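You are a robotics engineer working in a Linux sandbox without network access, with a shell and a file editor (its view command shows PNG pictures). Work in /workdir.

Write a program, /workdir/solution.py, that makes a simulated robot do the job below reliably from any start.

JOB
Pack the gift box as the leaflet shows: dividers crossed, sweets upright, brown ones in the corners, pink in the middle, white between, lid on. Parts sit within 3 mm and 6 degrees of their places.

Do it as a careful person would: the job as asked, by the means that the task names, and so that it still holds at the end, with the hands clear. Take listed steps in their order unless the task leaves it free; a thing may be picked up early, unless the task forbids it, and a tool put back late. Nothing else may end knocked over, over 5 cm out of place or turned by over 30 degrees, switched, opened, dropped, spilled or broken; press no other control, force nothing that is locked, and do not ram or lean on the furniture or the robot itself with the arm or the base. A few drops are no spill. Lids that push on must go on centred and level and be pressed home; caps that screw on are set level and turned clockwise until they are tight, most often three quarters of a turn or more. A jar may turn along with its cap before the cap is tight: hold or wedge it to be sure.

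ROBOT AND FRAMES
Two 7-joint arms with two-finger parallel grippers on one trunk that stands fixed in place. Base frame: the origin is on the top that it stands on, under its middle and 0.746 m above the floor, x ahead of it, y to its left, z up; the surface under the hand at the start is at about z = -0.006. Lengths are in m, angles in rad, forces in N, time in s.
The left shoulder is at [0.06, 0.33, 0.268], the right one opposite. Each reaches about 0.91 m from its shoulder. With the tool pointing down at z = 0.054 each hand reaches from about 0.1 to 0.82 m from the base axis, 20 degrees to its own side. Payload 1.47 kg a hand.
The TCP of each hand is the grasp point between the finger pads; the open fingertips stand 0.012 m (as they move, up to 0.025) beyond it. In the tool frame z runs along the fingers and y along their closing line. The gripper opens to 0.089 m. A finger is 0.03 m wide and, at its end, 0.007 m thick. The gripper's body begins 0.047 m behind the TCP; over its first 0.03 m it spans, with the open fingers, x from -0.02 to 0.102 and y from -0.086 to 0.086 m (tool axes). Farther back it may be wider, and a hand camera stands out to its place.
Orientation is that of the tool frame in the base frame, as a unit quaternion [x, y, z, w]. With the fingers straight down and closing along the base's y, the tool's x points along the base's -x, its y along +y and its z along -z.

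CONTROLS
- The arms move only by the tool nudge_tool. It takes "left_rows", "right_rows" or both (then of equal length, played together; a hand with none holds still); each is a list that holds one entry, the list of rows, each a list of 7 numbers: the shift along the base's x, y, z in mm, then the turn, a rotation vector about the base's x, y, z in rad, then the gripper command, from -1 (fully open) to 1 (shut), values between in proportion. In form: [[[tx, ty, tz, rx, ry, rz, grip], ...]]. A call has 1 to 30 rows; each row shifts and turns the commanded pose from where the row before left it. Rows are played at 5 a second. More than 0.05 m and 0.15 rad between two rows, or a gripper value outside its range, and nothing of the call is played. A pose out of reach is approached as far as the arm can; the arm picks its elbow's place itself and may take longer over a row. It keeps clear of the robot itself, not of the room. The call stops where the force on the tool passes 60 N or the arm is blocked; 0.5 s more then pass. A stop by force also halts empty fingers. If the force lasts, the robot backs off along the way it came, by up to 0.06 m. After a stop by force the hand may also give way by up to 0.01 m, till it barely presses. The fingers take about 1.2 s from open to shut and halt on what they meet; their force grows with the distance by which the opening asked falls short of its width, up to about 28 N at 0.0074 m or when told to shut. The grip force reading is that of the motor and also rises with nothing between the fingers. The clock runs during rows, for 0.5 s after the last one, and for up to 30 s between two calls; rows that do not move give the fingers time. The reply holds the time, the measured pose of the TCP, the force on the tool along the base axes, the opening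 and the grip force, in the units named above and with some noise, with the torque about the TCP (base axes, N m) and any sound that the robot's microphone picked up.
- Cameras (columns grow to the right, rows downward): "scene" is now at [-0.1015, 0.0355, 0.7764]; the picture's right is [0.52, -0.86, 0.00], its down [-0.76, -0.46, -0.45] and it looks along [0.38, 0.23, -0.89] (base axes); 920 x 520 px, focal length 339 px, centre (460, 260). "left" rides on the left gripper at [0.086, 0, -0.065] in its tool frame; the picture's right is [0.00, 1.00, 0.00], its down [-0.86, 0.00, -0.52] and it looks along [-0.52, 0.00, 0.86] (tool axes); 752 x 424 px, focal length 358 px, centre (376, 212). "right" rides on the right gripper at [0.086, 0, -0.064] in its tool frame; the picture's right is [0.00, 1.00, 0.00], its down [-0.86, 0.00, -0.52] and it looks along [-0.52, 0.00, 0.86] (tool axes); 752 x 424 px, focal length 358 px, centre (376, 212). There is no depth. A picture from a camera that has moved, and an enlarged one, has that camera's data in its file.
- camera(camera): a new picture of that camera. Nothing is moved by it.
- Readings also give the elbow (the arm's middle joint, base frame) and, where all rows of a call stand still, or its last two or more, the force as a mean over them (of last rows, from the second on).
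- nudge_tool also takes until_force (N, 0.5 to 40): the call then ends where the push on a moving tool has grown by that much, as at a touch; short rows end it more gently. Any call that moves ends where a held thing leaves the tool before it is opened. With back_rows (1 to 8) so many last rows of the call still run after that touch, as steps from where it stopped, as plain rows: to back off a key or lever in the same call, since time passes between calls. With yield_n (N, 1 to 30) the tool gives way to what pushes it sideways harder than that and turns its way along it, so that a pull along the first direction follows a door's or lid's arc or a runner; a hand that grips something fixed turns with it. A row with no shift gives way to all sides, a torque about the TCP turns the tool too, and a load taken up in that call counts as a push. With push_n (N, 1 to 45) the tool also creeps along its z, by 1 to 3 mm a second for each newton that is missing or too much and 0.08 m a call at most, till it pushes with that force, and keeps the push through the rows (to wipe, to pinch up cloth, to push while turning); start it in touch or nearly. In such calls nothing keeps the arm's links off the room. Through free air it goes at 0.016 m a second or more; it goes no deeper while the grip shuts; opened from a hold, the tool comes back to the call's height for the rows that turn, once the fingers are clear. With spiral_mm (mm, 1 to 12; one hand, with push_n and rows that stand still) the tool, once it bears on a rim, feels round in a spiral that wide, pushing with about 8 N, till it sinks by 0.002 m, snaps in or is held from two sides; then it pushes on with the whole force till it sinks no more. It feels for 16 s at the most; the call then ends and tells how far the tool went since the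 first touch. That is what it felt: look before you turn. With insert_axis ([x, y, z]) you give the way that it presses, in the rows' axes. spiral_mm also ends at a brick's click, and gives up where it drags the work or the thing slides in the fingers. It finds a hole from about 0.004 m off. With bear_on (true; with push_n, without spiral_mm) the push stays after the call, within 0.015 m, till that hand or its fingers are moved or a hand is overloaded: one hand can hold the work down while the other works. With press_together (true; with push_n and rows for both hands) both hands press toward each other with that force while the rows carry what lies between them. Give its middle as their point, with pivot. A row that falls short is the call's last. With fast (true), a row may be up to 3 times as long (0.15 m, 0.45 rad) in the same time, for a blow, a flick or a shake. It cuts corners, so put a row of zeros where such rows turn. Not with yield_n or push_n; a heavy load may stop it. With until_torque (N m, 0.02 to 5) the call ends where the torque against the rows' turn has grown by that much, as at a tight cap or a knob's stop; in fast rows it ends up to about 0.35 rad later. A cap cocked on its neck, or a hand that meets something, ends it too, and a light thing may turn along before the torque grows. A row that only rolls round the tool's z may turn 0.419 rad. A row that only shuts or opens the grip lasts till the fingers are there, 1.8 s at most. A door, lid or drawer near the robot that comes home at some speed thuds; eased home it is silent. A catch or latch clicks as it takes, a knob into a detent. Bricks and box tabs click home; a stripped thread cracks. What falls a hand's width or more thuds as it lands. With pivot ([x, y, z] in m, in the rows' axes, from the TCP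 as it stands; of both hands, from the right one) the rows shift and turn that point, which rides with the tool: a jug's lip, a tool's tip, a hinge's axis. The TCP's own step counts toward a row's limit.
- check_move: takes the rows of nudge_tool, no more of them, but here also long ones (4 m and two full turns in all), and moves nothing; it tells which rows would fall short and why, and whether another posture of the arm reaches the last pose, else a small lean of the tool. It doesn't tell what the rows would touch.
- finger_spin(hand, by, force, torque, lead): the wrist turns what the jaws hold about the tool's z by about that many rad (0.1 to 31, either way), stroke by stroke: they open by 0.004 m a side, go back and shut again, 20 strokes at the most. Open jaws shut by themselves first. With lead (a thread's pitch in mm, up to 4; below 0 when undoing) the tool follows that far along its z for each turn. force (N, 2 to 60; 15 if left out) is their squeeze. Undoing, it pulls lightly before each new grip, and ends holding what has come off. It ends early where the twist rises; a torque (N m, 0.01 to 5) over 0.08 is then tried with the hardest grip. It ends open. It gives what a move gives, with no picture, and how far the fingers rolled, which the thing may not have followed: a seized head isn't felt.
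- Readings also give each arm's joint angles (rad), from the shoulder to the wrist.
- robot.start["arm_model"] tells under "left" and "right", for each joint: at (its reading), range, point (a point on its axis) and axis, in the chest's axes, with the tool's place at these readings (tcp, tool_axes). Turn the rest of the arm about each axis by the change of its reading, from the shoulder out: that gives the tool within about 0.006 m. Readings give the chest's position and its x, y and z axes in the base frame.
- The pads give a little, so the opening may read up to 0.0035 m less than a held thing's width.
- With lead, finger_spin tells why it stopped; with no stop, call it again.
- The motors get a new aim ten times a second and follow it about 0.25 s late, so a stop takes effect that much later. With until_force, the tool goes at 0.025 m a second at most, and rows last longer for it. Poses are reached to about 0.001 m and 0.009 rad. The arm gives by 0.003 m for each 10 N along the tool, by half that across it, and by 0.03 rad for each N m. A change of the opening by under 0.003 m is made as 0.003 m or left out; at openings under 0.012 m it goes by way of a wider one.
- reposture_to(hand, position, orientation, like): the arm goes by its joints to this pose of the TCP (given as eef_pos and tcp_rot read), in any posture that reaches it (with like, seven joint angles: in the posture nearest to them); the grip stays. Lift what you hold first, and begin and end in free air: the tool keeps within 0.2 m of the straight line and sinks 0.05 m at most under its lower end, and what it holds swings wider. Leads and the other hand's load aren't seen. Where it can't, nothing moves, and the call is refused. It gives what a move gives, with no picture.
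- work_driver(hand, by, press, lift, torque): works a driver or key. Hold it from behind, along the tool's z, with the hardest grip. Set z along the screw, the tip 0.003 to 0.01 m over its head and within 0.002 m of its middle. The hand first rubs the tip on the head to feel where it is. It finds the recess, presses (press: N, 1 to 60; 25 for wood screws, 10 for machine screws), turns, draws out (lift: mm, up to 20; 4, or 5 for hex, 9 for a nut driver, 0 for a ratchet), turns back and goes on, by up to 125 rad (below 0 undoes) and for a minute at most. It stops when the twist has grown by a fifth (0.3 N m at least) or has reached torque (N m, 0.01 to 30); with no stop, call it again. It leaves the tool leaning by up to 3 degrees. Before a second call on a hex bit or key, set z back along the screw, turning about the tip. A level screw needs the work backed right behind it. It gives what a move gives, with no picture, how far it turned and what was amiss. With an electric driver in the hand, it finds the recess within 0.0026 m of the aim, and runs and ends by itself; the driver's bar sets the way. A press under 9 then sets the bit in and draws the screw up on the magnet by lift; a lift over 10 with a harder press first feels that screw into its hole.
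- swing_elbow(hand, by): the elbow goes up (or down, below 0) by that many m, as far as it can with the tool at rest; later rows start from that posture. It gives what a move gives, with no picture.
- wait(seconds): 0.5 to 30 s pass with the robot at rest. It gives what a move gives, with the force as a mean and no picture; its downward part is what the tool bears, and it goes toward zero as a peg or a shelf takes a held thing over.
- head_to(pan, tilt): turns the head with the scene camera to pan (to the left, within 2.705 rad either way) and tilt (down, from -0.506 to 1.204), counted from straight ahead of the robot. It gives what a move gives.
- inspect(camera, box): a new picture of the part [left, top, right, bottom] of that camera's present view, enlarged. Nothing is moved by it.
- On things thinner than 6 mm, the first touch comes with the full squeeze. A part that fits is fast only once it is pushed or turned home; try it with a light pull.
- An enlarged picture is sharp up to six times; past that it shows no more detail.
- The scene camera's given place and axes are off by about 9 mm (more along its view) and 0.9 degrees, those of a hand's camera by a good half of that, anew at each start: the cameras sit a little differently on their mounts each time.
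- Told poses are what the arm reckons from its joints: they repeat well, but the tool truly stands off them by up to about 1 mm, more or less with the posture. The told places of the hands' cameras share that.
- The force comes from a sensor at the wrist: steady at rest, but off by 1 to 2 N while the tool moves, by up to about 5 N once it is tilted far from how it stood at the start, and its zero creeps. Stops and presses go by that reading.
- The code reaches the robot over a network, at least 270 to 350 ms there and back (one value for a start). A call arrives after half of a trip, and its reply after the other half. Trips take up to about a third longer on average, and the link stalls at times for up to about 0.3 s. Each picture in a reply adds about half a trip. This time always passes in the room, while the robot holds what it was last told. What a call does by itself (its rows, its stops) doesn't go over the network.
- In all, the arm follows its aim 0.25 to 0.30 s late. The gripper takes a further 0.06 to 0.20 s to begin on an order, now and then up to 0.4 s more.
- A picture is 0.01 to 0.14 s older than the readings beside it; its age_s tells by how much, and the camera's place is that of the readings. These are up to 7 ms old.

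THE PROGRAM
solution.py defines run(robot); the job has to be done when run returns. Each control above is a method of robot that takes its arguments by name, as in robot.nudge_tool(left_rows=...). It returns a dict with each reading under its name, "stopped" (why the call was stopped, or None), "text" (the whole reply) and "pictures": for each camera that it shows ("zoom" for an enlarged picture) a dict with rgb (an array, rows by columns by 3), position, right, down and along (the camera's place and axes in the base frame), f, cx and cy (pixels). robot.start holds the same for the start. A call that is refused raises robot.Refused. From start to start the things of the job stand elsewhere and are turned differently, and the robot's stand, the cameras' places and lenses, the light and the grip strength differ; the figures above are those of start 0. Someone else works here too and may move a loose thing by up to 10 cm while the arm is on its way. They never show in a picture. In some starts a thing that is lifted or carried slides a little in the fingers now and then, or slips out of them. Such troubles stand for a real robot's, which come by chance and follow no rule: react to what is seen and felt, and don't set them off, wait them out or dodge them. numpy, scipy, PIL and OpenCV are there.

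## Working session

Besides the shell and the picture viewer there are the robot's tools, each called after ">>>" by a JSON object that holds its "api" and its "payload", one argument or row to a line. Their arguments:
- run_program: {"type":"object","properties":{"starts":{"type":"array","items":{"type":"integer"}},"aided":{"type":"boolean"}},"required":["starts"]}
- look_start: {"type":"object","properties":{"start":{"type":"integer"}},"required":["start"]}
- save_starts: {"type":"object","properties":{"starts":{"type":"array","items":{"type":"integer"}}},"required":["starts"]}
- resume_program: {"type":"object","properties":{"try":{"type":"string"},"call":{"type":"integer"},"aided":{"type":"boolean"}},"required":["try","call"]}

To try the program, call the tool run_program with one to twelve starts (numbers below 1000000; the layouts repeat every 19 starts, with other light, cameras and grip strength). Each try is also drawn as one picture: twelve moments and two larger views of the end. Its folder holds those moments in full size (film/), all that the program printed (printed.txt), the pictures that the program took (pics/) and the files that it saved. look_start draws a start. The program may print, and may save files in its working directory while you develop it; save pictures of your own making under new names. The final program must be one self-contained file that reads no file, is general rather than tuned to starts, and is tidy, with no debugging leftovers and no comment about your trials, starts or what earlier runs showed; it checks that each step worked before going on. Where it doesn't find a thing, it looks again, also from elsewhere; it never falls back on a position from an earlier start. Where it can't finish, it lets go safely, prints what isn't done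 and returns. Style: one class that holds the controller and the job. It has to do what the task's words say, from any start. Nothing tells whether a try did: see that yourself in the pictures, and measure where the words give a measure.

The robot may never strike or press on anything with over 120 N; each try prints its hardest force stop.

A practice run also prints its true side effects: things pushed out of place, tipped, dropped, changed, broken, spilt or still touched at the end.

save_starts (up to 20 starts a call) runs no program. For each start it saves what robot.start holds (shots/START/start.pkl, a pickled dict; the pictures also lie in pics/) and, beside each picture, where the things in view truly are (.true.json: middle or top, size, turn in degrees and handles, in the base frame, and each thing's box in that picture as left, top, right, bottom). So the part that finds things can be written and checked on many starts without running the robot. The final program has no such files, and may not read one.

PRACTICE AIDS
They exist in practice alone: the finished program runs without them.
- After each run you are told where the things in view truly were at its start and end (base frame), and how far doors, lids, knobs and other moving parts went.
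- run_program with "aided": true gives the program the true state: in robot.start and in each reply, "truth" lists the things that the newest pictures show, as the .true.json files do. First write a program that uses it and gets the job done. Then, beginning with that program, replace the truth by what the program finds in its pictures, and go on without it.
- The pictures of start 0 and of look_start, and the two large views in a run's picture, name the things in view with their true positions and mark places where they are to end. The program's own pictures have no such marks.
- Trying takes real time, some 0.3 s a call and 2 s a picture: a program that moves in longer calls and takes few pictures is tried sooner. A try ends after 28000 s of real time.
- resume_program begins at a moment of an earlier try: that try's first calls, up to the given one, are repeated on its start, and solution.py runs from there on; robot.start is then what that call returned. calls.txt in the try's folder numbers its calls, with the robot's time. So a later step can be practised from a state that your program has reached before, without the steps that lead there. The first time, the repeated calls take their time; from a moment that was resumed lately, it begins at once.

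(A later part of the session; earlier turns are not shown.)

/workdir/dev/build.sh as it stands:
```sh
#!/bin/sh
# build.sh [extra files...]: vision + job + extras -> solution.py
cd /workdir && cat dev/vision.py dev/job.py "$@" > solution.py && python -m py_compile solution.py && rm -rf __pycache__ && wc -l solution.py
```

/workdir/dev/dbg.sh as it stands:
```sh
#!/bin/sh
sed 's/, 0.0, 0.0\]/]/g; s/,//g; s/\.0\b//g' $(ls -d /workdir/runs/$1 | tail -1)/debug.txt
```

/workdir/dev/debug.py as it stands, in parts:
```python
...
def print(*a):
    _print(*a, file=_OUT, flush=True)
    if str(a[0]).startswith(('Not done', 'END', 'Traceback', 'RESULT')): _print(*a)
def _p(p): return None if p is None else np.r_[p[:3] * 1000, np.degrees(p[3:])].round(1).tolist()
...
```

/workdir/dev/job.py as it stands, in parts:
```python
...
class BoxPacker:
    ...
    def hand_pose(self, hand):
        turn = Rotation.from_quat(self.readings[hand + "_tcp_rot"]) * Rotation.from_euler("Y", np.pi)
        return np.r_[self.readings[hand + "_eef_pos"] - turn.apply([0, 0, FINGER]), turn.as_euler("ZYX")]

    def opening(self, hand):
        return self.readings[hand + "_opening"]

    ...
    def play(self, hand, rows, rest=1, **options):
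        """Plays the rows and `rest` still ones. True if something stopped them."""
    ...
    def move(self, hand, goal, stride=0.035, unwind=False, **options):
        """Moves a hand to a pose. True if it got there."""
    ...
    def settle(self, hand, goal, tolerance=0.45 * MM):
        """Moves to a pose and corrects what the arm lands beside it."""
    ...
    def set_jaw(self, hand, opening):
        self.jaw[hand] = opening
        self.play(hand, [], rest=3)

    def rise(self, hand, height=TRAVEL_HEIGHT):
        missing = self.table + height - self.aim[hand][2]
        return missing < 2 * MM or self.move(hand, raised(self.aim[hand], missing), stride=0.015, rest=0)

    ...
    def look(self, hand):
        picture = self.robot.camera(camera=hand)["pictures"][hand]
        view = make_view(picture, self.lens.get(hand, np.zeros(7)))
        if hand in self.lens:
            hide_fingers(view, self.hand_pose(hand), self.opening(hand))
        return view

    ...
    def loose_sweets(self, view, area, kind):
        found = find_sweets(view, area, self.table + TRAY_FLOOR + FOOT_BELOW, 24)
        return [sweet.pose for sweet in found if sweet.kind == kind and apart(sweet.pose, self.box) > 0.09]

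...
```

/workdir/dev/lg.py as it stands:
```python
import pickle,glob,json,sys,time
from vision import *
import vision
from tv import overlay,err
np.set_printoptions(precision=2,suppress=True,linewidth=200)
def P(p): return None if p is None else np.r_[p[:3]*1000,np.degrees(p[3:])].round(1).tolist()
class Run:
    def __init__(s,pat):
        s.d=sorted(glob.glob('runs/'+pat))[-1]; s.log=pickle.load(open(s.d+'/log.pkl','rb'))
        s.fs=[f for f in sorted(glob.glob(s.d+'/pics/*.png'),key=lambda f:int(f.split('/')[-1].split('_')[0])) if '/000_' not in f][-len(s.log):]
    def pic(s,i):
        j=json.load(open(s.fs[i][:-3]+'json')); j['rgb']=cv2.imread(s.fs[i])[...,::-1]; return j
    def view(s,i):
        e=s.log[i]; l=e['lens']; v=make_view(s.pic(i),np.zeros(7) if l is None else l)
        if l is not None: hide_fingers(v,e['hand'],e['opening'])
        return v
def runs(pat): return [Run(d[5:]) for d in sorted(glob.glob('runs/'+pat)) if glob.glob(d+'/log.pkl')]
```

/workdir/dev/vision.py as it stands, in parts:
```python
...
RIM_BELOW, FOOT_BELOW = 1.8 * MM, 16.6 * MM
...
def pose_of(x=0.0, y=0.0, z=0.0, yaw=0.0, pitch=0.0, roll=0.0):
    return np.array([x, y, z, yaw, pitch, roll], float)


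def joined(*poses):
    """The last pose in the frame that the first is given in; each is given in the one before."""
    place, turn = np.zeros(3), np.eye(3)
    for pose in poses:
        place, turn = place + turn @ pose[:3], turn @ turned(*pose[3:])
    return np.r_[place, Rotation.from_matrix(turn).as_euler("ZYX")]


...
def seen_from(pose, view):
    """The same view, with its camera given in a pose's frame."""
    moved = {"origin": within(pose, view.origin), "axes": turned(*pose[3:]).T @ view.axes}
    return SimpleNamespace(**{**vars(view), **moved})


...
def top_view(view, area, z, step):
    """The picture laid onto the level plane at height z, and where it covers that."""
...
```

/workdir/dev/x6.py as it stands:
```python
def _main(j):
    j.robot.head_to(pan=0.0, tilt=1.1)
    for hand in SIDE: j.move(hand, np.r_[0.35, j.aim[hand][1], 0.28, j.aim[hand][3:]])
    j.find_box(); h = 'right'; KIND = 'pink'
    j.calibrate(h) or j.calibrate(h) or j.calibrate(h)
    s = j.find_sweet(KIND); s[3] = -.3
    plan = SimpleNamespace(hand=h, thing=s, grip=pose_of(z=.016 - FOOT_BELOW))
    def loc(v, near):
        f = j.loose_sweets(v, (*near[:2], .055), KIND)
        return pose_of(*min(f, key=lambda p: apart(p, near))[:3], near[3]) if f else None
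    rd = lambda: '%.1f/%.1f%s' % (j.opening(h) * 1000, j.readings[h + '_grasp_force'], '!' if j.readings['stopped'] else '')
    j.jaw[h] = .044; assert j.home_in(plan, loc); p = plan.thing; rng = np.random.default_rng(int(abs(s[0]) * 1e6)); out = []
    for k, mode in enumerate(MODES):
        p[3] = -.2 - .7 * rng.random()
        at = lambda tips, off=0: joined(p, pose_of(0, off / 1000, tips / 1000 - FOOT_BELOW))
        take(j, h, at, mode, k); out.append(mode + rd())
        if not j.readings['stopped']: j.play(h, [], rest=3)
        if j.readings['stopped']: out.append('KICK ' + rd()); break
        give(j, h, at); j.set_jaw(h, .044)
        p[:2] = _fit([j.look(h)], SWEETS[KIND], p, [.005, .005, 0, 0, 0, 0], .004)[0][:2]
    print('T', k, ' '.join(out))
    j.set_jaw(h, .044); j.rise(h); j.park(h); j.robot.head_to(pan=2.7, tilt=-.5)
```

```bash
cd /workdir && dev/dbg.sh 024_start47 | sed -n '6,13p'; dev/dbg.sh 024_start33 | sed -n '6,13p'; cat > dev/x8.py <<'EOF'
import os
def _main(j):
    h = 'right'; start = '47' if j.aim[h][1] > -.3 else '33'
    e = [e for e in pickle.load(open('/workdir/runs/024_start%s/log.pkl' % start, 'rb')) if e['where'] == 'home_in'][-1]
    j.lens[h], j.table, j.box = e['lens'], e['table'], e['box']; j.jaw[h] = .044
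    p = j.loose_sweets(j.look(h), (*j.aim[h][:2], .05), 'pink')[0]
    for n in range(99):
        try: os.mkdir('/tmp/var/%s_%d' % (start, n)); break
        except FileExistsError: pass
    yaw, tips, x, y, asks = VARIANTS[n]; p[3] = np.radians(yaw); out = []
    j.settle(h, joined(p, pose_of(x / 1000, y / 1000, tips / 1000 - FOOT_BELOW)))
    rd = lambda: '%.1f/%.1f%s%s' % (j.opening(h) * 1000, j.readings[h + '_grasp_force'], '!' if j.readings['stopped'] else '', j.readings[h + '_ft_force'])
    for ask in asks:
        if isinstance(ask, tuple):
            j.jaw[h] = ask[-1] / 1000; j.play(h, [[0] * 6 + [1 - 2 * a / 88.8] for a in ask], rest=2)
        else: j.set_jaw(h, ask / 1000)
        out.append(rd())
    j.play(h, [], rest=3); out.append(rd())
    print('RESULT', VARIANTS[n], *out)
    j.robot.head_to(pan=2.7, tilt=-.5)
EOF
cat > dev/x5.py <<'EOF'
VARIANTS = [(yaw, 14.5, 0, 0, [26]) for yaw in (0, -20, -40, -60, -80, -100)]
EOF
rm -rf /tmp/var; mkdir -m 777 /tmp/var; dev/build.sh dev/debug.py dev/x8.py dev/x5.py
```

```text
   look 3 call 15 right calibrate
    lens [-3 -2.4 6.4 0.4 0.1 -0.5] 0.0025 [304.2 22.4 -5.9 16.4] 0.7771084337349398
>> find_sweet ['pink'] call 15 t 37.3
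   look 4 call 19 scene survey
>> home_in [] call 19 t 49.5
   look 5 call 21 right home_in
   look 6 call 23 right home_in
T [(9 44 28.5)]
   look 3 call 15 right calibrate
    lens [-5.8 1.9 3.5 0.5 -0.2 -0.4] -0.0032 [341.2 -9 -6.8 -4.8] 0.7931034482758621
>> find_sweet ['pink'] call 15 t 35.9
   look 4 call 18 scene survey
>> home_in [] call 18 t 46.5
   look 5 call 20 right home_in
   look 6 call 22 right home_in
T [(9 44 28.5)]
1122 solution.py
```

>>> {"api": "resume_program", "payload": {
  "try": "024_start33",
  "call": 21
}}

```text
start 33: the program ran to its end; ended at 64 s after 5 calls; force stops 0; side effects: sweet strawberry1 broken; picture: runs/026_start33/film.png
truly, at the start (base frame, m): 
truly, at the end (base frame, m): coconut sweet middle [0.308, -0.24, 0.012], turned -50.0 degrees; coconut sweet middle [0.283, -0.299, 0.012], turned -3.0 degrees; coconut sweet middle [0.392, -0.206, 0.012], turned 44.0 degrees; coconut sweet middle [0.367, -0.265, 0.012], turned 91.0 degrees; strawberry sweet middle [0.342, -0.324, 0.012], turned 137.0 degrees; steel sweet tray middle [0.308, -0.24, -0.003], turned -113.0 degrees; leaflet middle [0.571, -0.136, 0.125], turned -94.0 degrees
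RESULT (0, 14.5, 0, 0, [26]) 29.1/0.6![0.2, 0.0, 0.1] 26.2/0.0[0.2, 0.0, 0.0]
END t 60.5 calls 5
```

>>> {"api": "resume_program", "payload": {
  "try": "024_start33",
  "call": 21
}}

```text
start 33: the program ran to its end; ended at 68 s after 8 calls; force stops 0; side effects: sweet strawberry1 broken; picture: runs/027_start33/film.png
truly, at the start (base frame, m): 
truly, at the end (base frame, m): coconut sweet middle [0.308, -0.24, 0.012], turned -50.0 degrees; coconut sweet middle [0.283, -0.299, 0.012], turned -3.0 degrees; coconut sweet middle [0.392, -0.206, 0.012], turned 44.0 degrees; coconut sweet middle [0.367, -0.265, 0.012], turned 91.0 degrees; strawberry sweet middle [0.342, -0.324, 0.012], turned 142.0 degrees; steel sweet tray middle [0.308, -0.24, -0.003], turned -113.0 degrees; leaflet middle [0.571, -0.136, 0.125], turned -94.0 degrees; birthday candle middle [0.4, 0.969, 0.038], turned -95.0 degrees
RESULT (-20, 14.5, 0, 0, [26]) 29.1/0.9![0.1, -0.3, -0.2] 26.2/0.0[0.1, -0.2, -0.3]
END t 65.1 calls 8
```

>>> {"api": "resume_program", "payload": {
  "try": "024_start33",
  "call": 21
}}

```text
start 33: the program ran to its end; ended at 68 s after 8 calls; force stops 0; side effects: sweet strawberry1 broken; picture: runs/028_start33/film.png
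truly, at the start (base frame, m): 
truly, at the end (base frame, m): coconut sweet middle [0.308, -0.24, 0.012], turned -50.0 degrees; coconut sweet middle [0.283, -0.299, 0.012], turned -3.0 degrees; coconut sweet middle [0.367, -0.265, 0.012], turned 91.0 degrees; strawberry sweet middle [0.342, -0.324, 0.012], turned 138.0 degrees; steel sweet tray middle [0.308, -0.24, -0.003], turned -113.0 degrees; leaflet middle [0.571, -0.136, 0.125], turned -94.0 degrees; birthday candle middle [0.4, 0.969, 0.038], turned -95.0 degrees
RESULT (-40, 14.5, 0, 0, [26]) 28.8/0.6![0.2, 0.3, -0.1] 25.9/0.1[0.2, 0.4, -0.1]
END t 65.1 calls 8
```

>>> {"api": "resume_program", "payload": {
  "try": "024_start33",
  "call": 21
}}

```text
start 33: the program ran to its end; ended at 69 s after 8 calls; force stops 0; side effects: sweet strawberry1 broken; picture: runs/029_start33/film.png
truly, at the start (base frame, m): 
truly, at the end (base frame, m): coconut sweet middle [0.308, -0.24, 0.012], turned -50.0 degrees; coconut sweet middle [0.283, -0.299, 0.012], turned -3.0 degrees; coconut sweet middle [0.367, -0.265, 0.012], turned 91.0 degrees; strawberry sweet middle [0.341, -0.324, 0.012], turned 136.0 degrees; steel sweet tray middle [0.308, -0.24, -0.003], turned -113.0 degrees; leaflet middle [0.571, -0.136, 0.125], turned -94.0 degrees; birthday candle middle [0.4, 0.969, 0.038], turned -95.0 degrees
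RESULT (-60, 14.5, 0, 0, [26]) 25.9/0.1![0.0, 0.1, 0.1] 25.9/0.0[0.0, 0.1, -0.1]
END t 65.3 calls 8
```

>>> {"api": "resume_program", "payload": {
  "try": "024_start33",
  "call": 21
}}

```text
start 33: the program ran to its end; ended at 66 s after 6 calls; force stops 0; side effects: sweet strawberry1 broken; picture: runs/030_start33/film.png
truly, at the start (base frame, m): 
truly, at the end (base frame, m): chocolate sweet middle [0.224, -0.274, 0.012], turned -144.0 degrees; coconut sweet middle [0.308, -0.24, 0.012], turned -50.0 degrees; coconut sweet middle [0.283, -0.299, 0.012], turned -3.0 degrees; coconut sweet middle [0.367, -0.265, 0.012], turned 91.0 degrees; strawberry sweet middle [0.341, -0.324, 0.012], turned 139.0 degrees; steel sweet tray middle [0.308, -0.24, -0.003], turned -113.0 degrees; leaflet middle [0.571, -0.136, 0.125], turned -94.0 degrees; birthday candle middle [0.4, 0.969, 0.038], turned -95.0 degrees
RESULT (-80, 14.5, 0, 0, [26]) 29.1/0.4![0.4, -0.1, -0.2] 26.2/0.1[0.3, -0.2, -0.1]
END t 62.7 calls 6
```

>>> {"api": "resume_program", "payload": {
  "try": "024_start33",
  "call": 21
}}

```text
start 33: the program ran to its end; ended at 67 s after 6 calls; force stops 0; side effects: sweet strawberry1 broken; picture: runs/031_start33/film.png
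truly, at the start (base frame, m): 
truly, at the end (base frame, m): chocolate sweet middle [0.224, -0.274, 0.012], turned -144.0 degrees; coconut sweet middle [0.308, -0.24, 0.012], turned -50.0 degrees; coconut sweet middle [0.283, -0.299, 0.012], turned -3.0 degrees; coconut sweet middle [0.367, -0.265, 0.012], turned 91.0 degrees; strawberry sweet middle [0.342, -0.324, 0.012], turned 138.0 degrees; steel sweet tray middle [0.308, -0.24, -0.003], turned -113.0 degrees; leaflet middle [0.571, -0.136, 0.125], turned -94.0 degrees; birthday candle middle [0.4, 0.969, 0.038], turned -95.0 degrees
RESULT (-100, 14.5, 0, 0, [26]) 26.2/0.1![0.0, 0.1, 0.2] 26.2/0.0[0.1, 0.0, 0.2]
END t 63.4 calls 6
```

```bash
cd /workdir && cat > dev/q.py <<'EOF'
from lg import *
for r in runs(sys.argv[1]):
    out=[]
    for i,e in enumerate(r.log):
        if e['where']!='home_in': continue
        v=seen_from(e['hand'],r.view(i))
        tv=top_view(v,(0,0,.04),e['table']+.021-e['hand'][2],.00025)
        rgb=cv2.GaussianBlur(tv.rgb,(0,0),2)
        m=((rgb[...,0]-rgb[...,1])>.13).astype(np.uint8)
        cs=cv2.findContours(m,0,1)[0]
        if not cs: continue
        c=max(cs,key=cv2.contourArea)[:,0]
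        out.append('%.1f'%(np.ptp(c[:,0])*.25))
    print(r.d[5:],*out[1:])
EOF
python dev/q.py '017_*'; python dev/q.py '019_*'; python dev/q.py '015_*'
```

```text
017_start13 29.5 29.8 29.5 28.2 28.0 28.2 28.2 18.0
017_start22 29.5 29.5 29.8 29.5 29.5 29.8 29.5 29.5 29.2 29.5 29.5 29.8
017_start28 29.5 29.5 29.2 29.5 29.2 29.0 29.0 29.2 29.0 29.2 29.5 29.5
017_start3 29.0 28.8 29.2 25.8 26.0 26.2 26.5 26.8 27.5 28.0 25.2
017_start33 28.8 29.0 29.0 28.8 29.0 28.8 28.8 27.0 26.8 27.2 27.2 27.5
017_start37 29.2 29.2 29.5 29.2 29.0 29.0 28.0 28.2 28.0 23.0
017_start41 29.2 29.2 29.0 29.0 29.0 28.8 25.2 25.5 25.5 26.2 26.5 26.8
017_start47 29.8 29.5 28.8 29.0 29.0 27.2 27.5 27.5 28.0 28.2 26.0 26.5
017_start9 29.5 29.8 29.5 29.5 29.5 29.2 29.8 29.5 29.5 29.5 29.5 29.8
019_start13 29.8 29.8 29.8 29.5 29.5 29.5 29.0 29.5 29.5 29.2 28.8 29.2 29.2
019_start14 29.5 29.8 29.5 29.5 29.5 29.8 29.5 30.0 29.8 29.8 29.8 29.5
019_start22 29.5 29.8 29.5 29.8 29.2 29.8 29.5 29.5 29.2 29.5 29.8 29.5
019_start28 29.8 29.2 29.2 29.2 29.5 29.5 29.2 29.2 29.2
019_start3 29.0 27.8 27.5 27.8 27.8 28.0 28.0 28.2 28.2 28.8 28.8 28.8
019_start32 29.5 29.5 29.5 29.5 29.5 29.0 29.2 29.2 29.0 28.8 29.0 28.5
019_start33 28.8 23.0 23.0 23.5 24.2
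019_start37 29.5 29.5 28.8 28.5 28.2 28.2 25.0 25.5 25.8 26.2 26.2 27.0 27.2
019_start41 28.8 29.0 28.5 28.5 28.5 28.5 29.0 28.8 28.5 28.8 28.2 28.5
019_start47 29.8 29.8 29.0 24.0 24.2 24.5 25.2
019_start52 26.5 26.8
019_start9 29.5 29.5 29.5 29.8 29.8 29.5 29.0 29.5 29.5 29.5 29.5 29.0
015_start13 29.5 29.8 29.5 29.8 29.5 29.8 29.2 29.5 29.5 27.5 27.5 27.2
015_start18 29.2 29.5 26.0 26.0 26.2 26.8 27.5 27.8 28.0 28.8 25.5
015_start20 29.5 29.5 29.8 29.8 30.0 29.5 29.8 30.0 29.8 30.0 29.8
015_start22 29.8 29.8 26.0 26.5 26.5 27.2 27.2 27.8 28.0 26.8 27.2 27.8
015_start28 29.5 29.5 29.2 29.2 29.2 29.2 29.5 29.0 29.2 29.2 29.5 29.0
015_start3 29.2 29.0 29.2 26.5 26.8 27.0 27.0 27.2 28.2 28.2 28.5 29.0
015_start32 29.0 29.0 29.2 29.2 29.0 29.0 29.0 29.2 29.0 28.5 28.5 29.0
015_start33 28.8 29.0 25.8 25.8 26.2 26.2 26.8 27.2 27.8 28.2 28.2 26.0
015_start37 29.5 29.2 26.5 26.2 26.5 27.2 27.2 27.5 28.0 28.5 28.5 29.0
015_start41 29.2 29.0 25.5 25.5 25.5 26.0 26.5 26.8 27.0 27.5 27.8 28.0 27.2 27.2 27.0 27.0
015_start47 29.8 29.8 25.8 25.8 26.5 26.8 27.0 27.5 28.2 28.5 29.2 27.2
015_start9 29.5 29.5 29.8 29.8 28.2 28.2 28.2 28.5 28.2 28.0 27.8 27.5
```

```bash
cd /workdir && sed -i "s/^    j.robot.head_to(pan=2.7, tilt=-.5)/    j.set_jaw(h, .05); j.park(h); j.robot.head_to(pan=2.7, tilt=-.5)/; s/%s%s' % (j.opening/%s' % (j.opening/; s/, j.readings\[h + '_ft_force'\])$/)/" dev/x8.py
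cat > dev/x5.py <<'EOF'
VARIANTS = [(-20, 14.5, 0, 0, [27.8]), (-20, 14.5, 0, 0, [29.6, 26.6]), (-20, 14.5, 0, 0, [(28.8, 25.8)]), (-20, 9, 0, 0, [27.5]), (-20, 9, 0, 0, [30.5, 27.5]), (-20, 18, 0, 0, [26]), (-20, 14.5, 0, 0, [22]), (-20, 3, 0, 0, [28.5])]
EOF
rm -rf /tmp/var; mkdir -m 777 /tmp/var; dev/build.sh dev/debug.py dev/x8.py dev/x5.py
```

```text
1122 solution.py
```

>>> {"api": "resume_program", "payload": {
  "try": "024_start33",
  "call": 21
}}

```text
start 33: the program ran to its end; ended at 75 s after 10 calls; force stops 0; side effects: sweet strawberry1 broken; picture: runs/032_start33/film.png
truly, at the start (base frame, m): 
truly, at the end (base frame, m): spiked wheel middle [0.24, -0.994, 0.0], turned -27.0 degrees; birthday candle middle [0.4, 0.969, 0.038], turned -95.0 degrees
RESULT (-20, 14.5, 0, 0, [27.8]) 27.5/0.1! 27.5/0.0
END t 71.5 calls 10
```

>>> {"api": "resume_program", "payload": {
  "try": "024_start33",
  "call": 21
}}

```text
start 33: the program ran to its end; ended at 78 s after 12 calls; force stops 0; side effects: sweet strawberry1 broken; picture: runs/033_start33/film.png
truly, at the start (base frame, m): 
truly, at the end (base frame, m): spiked wheel middle [0.24, -0.994, 0.0], turned -27.0 degrees; birthday candle middle [0.4, 0.969, 0.038], turned -95.0 degrees
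RESULT (-20, 14.5, 0, 0, [29.6, 26.6]) 30.1/0.7 35.2/0.0! 26.2/0.4
END t 74.4 calls 12
```

>>> {"api": "resume_program", "payload": {
  "try": "024_start33",
  "call": 21
}}

```text
start 33: the program ran to its end; ended at 77 s after 11 calls; force stops 0; side effects: sweet strawberry1 broken; picture: runs/034_start33/film.png
truly, at the start (base frame, m): 
truly, at the end (base frame, m): spiked wheel middle [0.24, -0.994, 0.0], turned -27.0 degrees; birthday candle middle [0.4, 0.969, 0.038], turned -95.0 degrees
RESULT (-20, 14.5, 0, 0, [(28.8, 25.8)]) 30.4/0.1 25.9/0.0!
END t 73.4 calls 11
```

>>> {"api": "resume_program", "payload": {
  "try": "024_start33",
  "call": 21
}}

```text
start 33: the program ran to its end; ended at 76 s after 11 calls; force stops 0; side effects: sweet strawberry1 broken; picture: runs/035_start33/film.png
truly, at the start (base frame, m): 
truly, at the end (base frame, m): spiked wheel middle [0.24, -0.994, 0.0], turned -27.0 degrees; birthday candle middle [0.4, 0.969, 0.038], turned -95.0 degrees
RESULT (-20, 9, 0, 0, [27.5]) 30.4/0.3! 27.5/0.2
END t 73.0 calls 11
```

>>> {"api": "resume_program", "payload": {
  "try": "024_start33",
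  "call": 21
}}

```text
start 33: the program ran to its end; ended at 75 s after 10 calls; force stops 0; side effects: none; picture: runs/036_start33/film.png
truly, at the start (base frame, m): 
truly, at the end (base frame, m): spiked wheel middle [0.24, -0.994, 0.0], turned -27.0 degrees; birthday candle middle [0.4, 0.969, 0.038], turned -95.0 degrees
RESULT (-20, 9, 0, 0, [30.5, 27.5]) 33.3/0.9! 27.5/2.3 27.5/2.3
END t 71.8 calls 10
```

>>> {"api": "resume_program", "payload": {
  "try": "024_start33",
  "call": 21
}}

```text
start 33: the program ran to its end; ended at 73 s after 9 calls; force stops 0; side effects: sweet strawberry1 broken; picture: runs/037_start33/film.png
truly, at the start (base frame, m): 
truly, at the end (base frame, m): birthday candle middle [0.4, 0.969, 0.038], turned -95.0 degrees
RESULT (-20, 18, 0, 0, [26]) 33.6/1.0! 26.2/0.1
END t 70.0 calls 9
```

>>> {"api": "resume_program", "payload": {
  "try": "024_start33",
  "call": 21
}}

```text
start 33: the program ran to its end; ended at 77 s after 11 calls; force stops 0; side effects: sweet strawberry1 broken; picture: runs/038_start33/film.png
truly, at the start (base frame, m): 
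truly, at the end (base frame, m): spiked wheel middle [0.24, -0.994, 0.0], turned -27.0 degrees; birthday candle middle [0.4, 0.969, 0.038], turned -95.0 degrees
RESULT (-20, 14.5, 0, 0, [22]) 23.7/5.3 23.7/4.9
END t 73.2 calls 11
```

>>> {"api": "resume_program", "payload": {
  "try": "024_start33",
  "call": 21
}}

```text
start 33: the program ran to its end; ended at 76 s after 11 calls; force stops 0; side effects: none; picture: runs/039_start33/film.png
truly, at the start (base frame, m): 
truly, at the end (base frame, m): spiked wheel middle [0.24, -0.994, 0.0], turned -27.0 degrees; birthday candle middle [0.4, 0.969, 0.038], turned -95.0 degrees
RESULT (-20, 3, 0, 0, [28.5]) 28.8/2.9 28.8/2.6
END t 73.1 calls 11
```

```bash
cd /workdir
cat > dev/x5.py <<'EOF'
import os
MODES = 'a' * 3
VARIANTS = [(4, 44, 26.5), (14.5, 44, 23.6), (4, 44, 25.2)]
V = []
def take(j, h, at, mode, k):
    while not V:
        for n in range(99):
            try: os.mkdir('/tmp/var/%s_%d' % (j.robot.start['pictures']['scene']['f'], n)); V.append(VARIANTS[n]); print('T', V); break
            except FileExistsError: pass
    tips, wide, ask = V[0]
    j.jaw[h] = wide / 1000
    j.move(h, at(tips), stride=.015, rest=3)
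    j.set_jaw(h, ask / 1000)
def give(j, h, at): pass
EOF
sed -i "s/print('T', k/print('RESULT', k/" dev/x6.py; sed -i "s/('Not done', 'END', /('Not done', /" dev/debug.py
rm -rf /tmp/var; mkdir -m 777 /tmp/var
dev/build.sh dev/debug.py dev/x6.py dev/x5.py
```

```text
1137 solution.py
```

>>> {"api": "run_program", "payload": {
  "starts": [33,47,3,37,41,60,79],
  "aided": true
}}

```text
start 33: the program ran to its end; ended at 71 s after 29 calls; force stops 0; side effects: sweet strawberry1 broken; picture: runs/040_start33/film.png
truly, at the start (base frame, m): 
truly, at the end (base frame, m): 
RESULT 0 a29.1/1.2! KICK 29.1/1.2!

start 47: the program ran to its end; ended at 75 s after 30 calls; force stops 0; side effects: sweet strawberry1 broken; picture: runs/040_start47/film.png
truly, at the start (base frame, m): 
truly, at the end (base frame, m): 
RESULT 0 a26.8/0.1! KICK 26.8/0.1!

start 3: the program ran to its end; ended at 91 s after 42 calls; force stops 0; side effects: none; picture: runs/040_start3/film.png
truly, at the start (base frame, m): 
truly, at the end (base frame, m): 
RESULT 2 a28.8/3.6 a27.9/5.2 a28.5/4.1

start 37: the program ran to its end; ended at 76 s after 30 calls; force stops 0; side effects: sweet strawberry1 broken; picture: runs/040_start37/film.png
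truly, at the start (base frame, m): 
truly, at the end (base frame, m): 
RESULT 0 a26.7/0.1! KICK 26.7/0.1!

start 41: the program ran to its end; ended at 90 s after 42 calls; force stops 0; side effects: none; picture: runs/040_start41/film.png
truly, at the start (base frame, m): 
truly, at the end (base frame, m): 
RESULT 2 a28.9/3.6 a28.5/3.3 a28.1/2.9

start 60: the program ran to its end; ended at 90 s after 42 calls; force stops 0; side effects: none; picture: runs/040_start60/film.png
truly, at the start (base frame, m): 
truly, at the end (base frame, m): 
RESULT 2 a29.1/3.5 a28.8/4.6 a28.8/3.4

start 79: the program ran to its end; ended at 90 s after 42 calls; force stops 0; side effects: none; picture: runs/040_start79/film.png
truly, at the start (base frame, m): 
truly, at the end (base frame, m): 
RESULT 2 a29.3/4.5 a29.3/4.8 a28.9/4.3
```

>>> {"api": "run_program", "payload": {
  "starts": [33,47,3,37,41,60,79],
  "aided": true
}}

```text
start 33: the program ran to its end; ended at 73 s after 30 calls; force stops 0; side effects: sweet strawberry1 broken; picture: runs/041_start33/film.png
truly, at the start (base frame, m): 
truly, at the end (base frame, m): 
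RESULT 0 a22.4/0.1 KICK 23.0/0.0!

start 47: the program ran to its end; ended at 93 s after 43 calls; force stops 0; side effects: sweet strawberry1 broken; picture: runs/041_start47/film.png
truly, at the start (base frame, m): 
truly, at the end (base frame, m): 
RESULT 2 a25.2/3.8 a25.2/5.2 a25.2/4.2

start 3: the program ran to its end; ended at 91 s after 42 calls; force stops 0; side effects: sweet strawberry1 broken; picture: runs/041_start3/film.png
truly, at the start (base frame, m): 
truly, at the end (base frame, m): 
RESULT 2 a25.5/5.2 a25.5/4.8 a25.5/5.6

start 37: the program ran to its end; ended at 94 s after 43 calls; force stops 0; side effects: sweet strawberry1 broken; picture: runs/041_start37/film.png
truly, at the start (base frame, m): 
truly, at the end (base frame, m): 
RESULT 2 a24.8/3.2 a24.4/2.2 a24.4/2.8

start 41: the program ran to its end; ended at 90 s after 42 calls; force stops 0; side effects: sweet strawberry1 broken; picture: runs/041_start41/film.png
truly, at the start (base frame, m): 
truly, at the end (base frame, m): 
RESULT 2 a25.5/4.3 a25.5/4.2 a24.4/3.3

start 60: the program ran to its end; ended at 91 s after 42 calls; force stops 0; side effects: none; picture: runs/041_start60/film.png
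truly, at the start (base frame, m): 
truly, at the end (base frame, m): 
RESULT 2 a26.0/5.5 a25.7/5.1 a26.0/5.0

start 79: the program ran to its end; ended at 90 s after 42 calls; force stops 0; side effects: none; picture: runs/041_start79/film.png
truly, at the start (base frame, m): 
truly, at the end (base frame, m): 
RESULT 2 a25.8/5.5 a25.8/5.8 a25.8/5.1
```

>>> {"api": "run_program", "payload": {
  "starts": [33,47,3,37,41,60,79],
  "aided": true
}}

```text
start 33: the program ran to its end; ended at 79 s after 34 calls; force stops 0; side effects: sweet strawberry1 broken; picture: runs/042_start33/film.png
truly, at the start (base frame, m): 
truly, at the end (base frame, m): 
RESULT 1 a27.5/3.8 a25.3/0.1! KICK 25.3/0.1!

start 47: the program ran to its end; ended at 83 s after 35 calls; force stops 0; side effects: sweet strawberry1 broken; picture: runs/042_start47/film.png
truly, at the start (base frame, m): 
truly, at the end (base frame, m): 
RESULT 1 a27.6/6.0 a25.6/0.0! KICK 25.6/0.0!

start 3: the program ran to its end; ended at 91 s after 42 calls; force stops 0; side effects: none; picture: runs/042_start3/film.png
truly, at the start (base frame, m): 
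truly, at the end (base frame, m): 
RESULT 2 a27.6/5.6 a26.7/5.1 a27.3/4.7

start 37: the program ran to its end; ended at 101 s after 44 calls; force stops 0; side effects: sweet strawberry1 broken; picture: runs/042_start37/film.png
truly, at the start (base frame, m): 
truly, at the end (base frame, m): 
RESULT 1 a27.1/4.3 a26.7/3.1! KICK 26.7/3.1!

start 41: the program ran to its end; ended at 90 s after 42 calls; force stops 0; side effects: none; picture: runs/042_start41/film.png
truly, at the start (base frame, m): 
truly, at the end (base frame, m): 
RESULT 2 a26.6/3.8 a27.8/4.1 a27.4/4.2

start 60: the program ran to its end; ended at 90 s after 42 calls; force stops 0; side effects: none; picture: runs/042_start60/film.png
truly, at the start (base frame, m): 
truly, at the end (base frame, m): 
RESULT 2 a27.6/5.1 a27.9/4.0 a27.6/4.9

start 79: the program ran to its end; ended at 89 s after 42 calls; force stops 0; side effects: none; picture: runs/042_start79/film.png
truly, at the start (base frame, m): 
truly, at the end (base frame, m): 
RESULT 2 a28.1/5.2 a27.4/4.4 a28.1/4.3
```

```bash
cd /workdir
cat > dev/x5.py <<'EOF'
MODES = 'a'
def take(j, h, at, mode, k):
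    j.jaw[h] = 0
    j.move(h, at(34, 3.5), stride=.015, rest=3); out = []
    f0 = j.readings[h + '_mean force'][2]
    for z in np.arange(31, 22, -.7):
        j.move(h, at(z, 3.5), rest=4); f = j.readings[h + '_mean force'][2] - f0
        out.append('%.1f/%.1f' % ((j.hand_pose(h)[2] - at(0)[2]) * 1000, f))
        if f > 4: break
    print('RESULT', *out); j.look(h); j.rise(h)
def give(j, h, at): pass
EOF
dev/build.sh dev/debug.py dev/x6.py dev/x5.py
```

```text
1134 solution.py
```

>>> {"api": "run_program", "payload": {
  "starts": [33,47,14],
  "aided": true
}}

```text
start 33: the program ran to its end; ended at 88 s after 40 calls; force stops 0; side effects: none; picture: runs/043_start33/film.png
truly, at the start (base frame, m): 
truly, at the end (base frame, m): 
RESULT 29.2/2.4 28.5/2.4 27.9/2.4 27.6/3.3 25.9/2.0 25.7/2.8 25.5/3.4 24.9/5.1
RESULT 0 a0.0/22.1

start 47: the program ran to its end; ended at 90 s after 40 calls; force stops 0; side effects: none; picture: runs/043_start47/film.png
truly, at the start (base frame, m): 
truly, at the end (base frame, m): 
RESULT 30.7/0.1 30.0/0.4 29.5/1.3 29.5/1.2 28.8/1.9 28.3/3.1 27.7/4.9
RESULT 0 a0.0/19.0

start 14: the program ran to its end; ended at 83 s after 37 calls; force stops 0; side effects: none; picture: runs/043_start14/film.png
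truly, at the start (base frame, m): 
truly, at the end (base frame, m): 
RESULT 29.7/1.3 29.6/2.0 29.4/3.5 29.1/5.9
RESULT 0 a0.0/15.7
```

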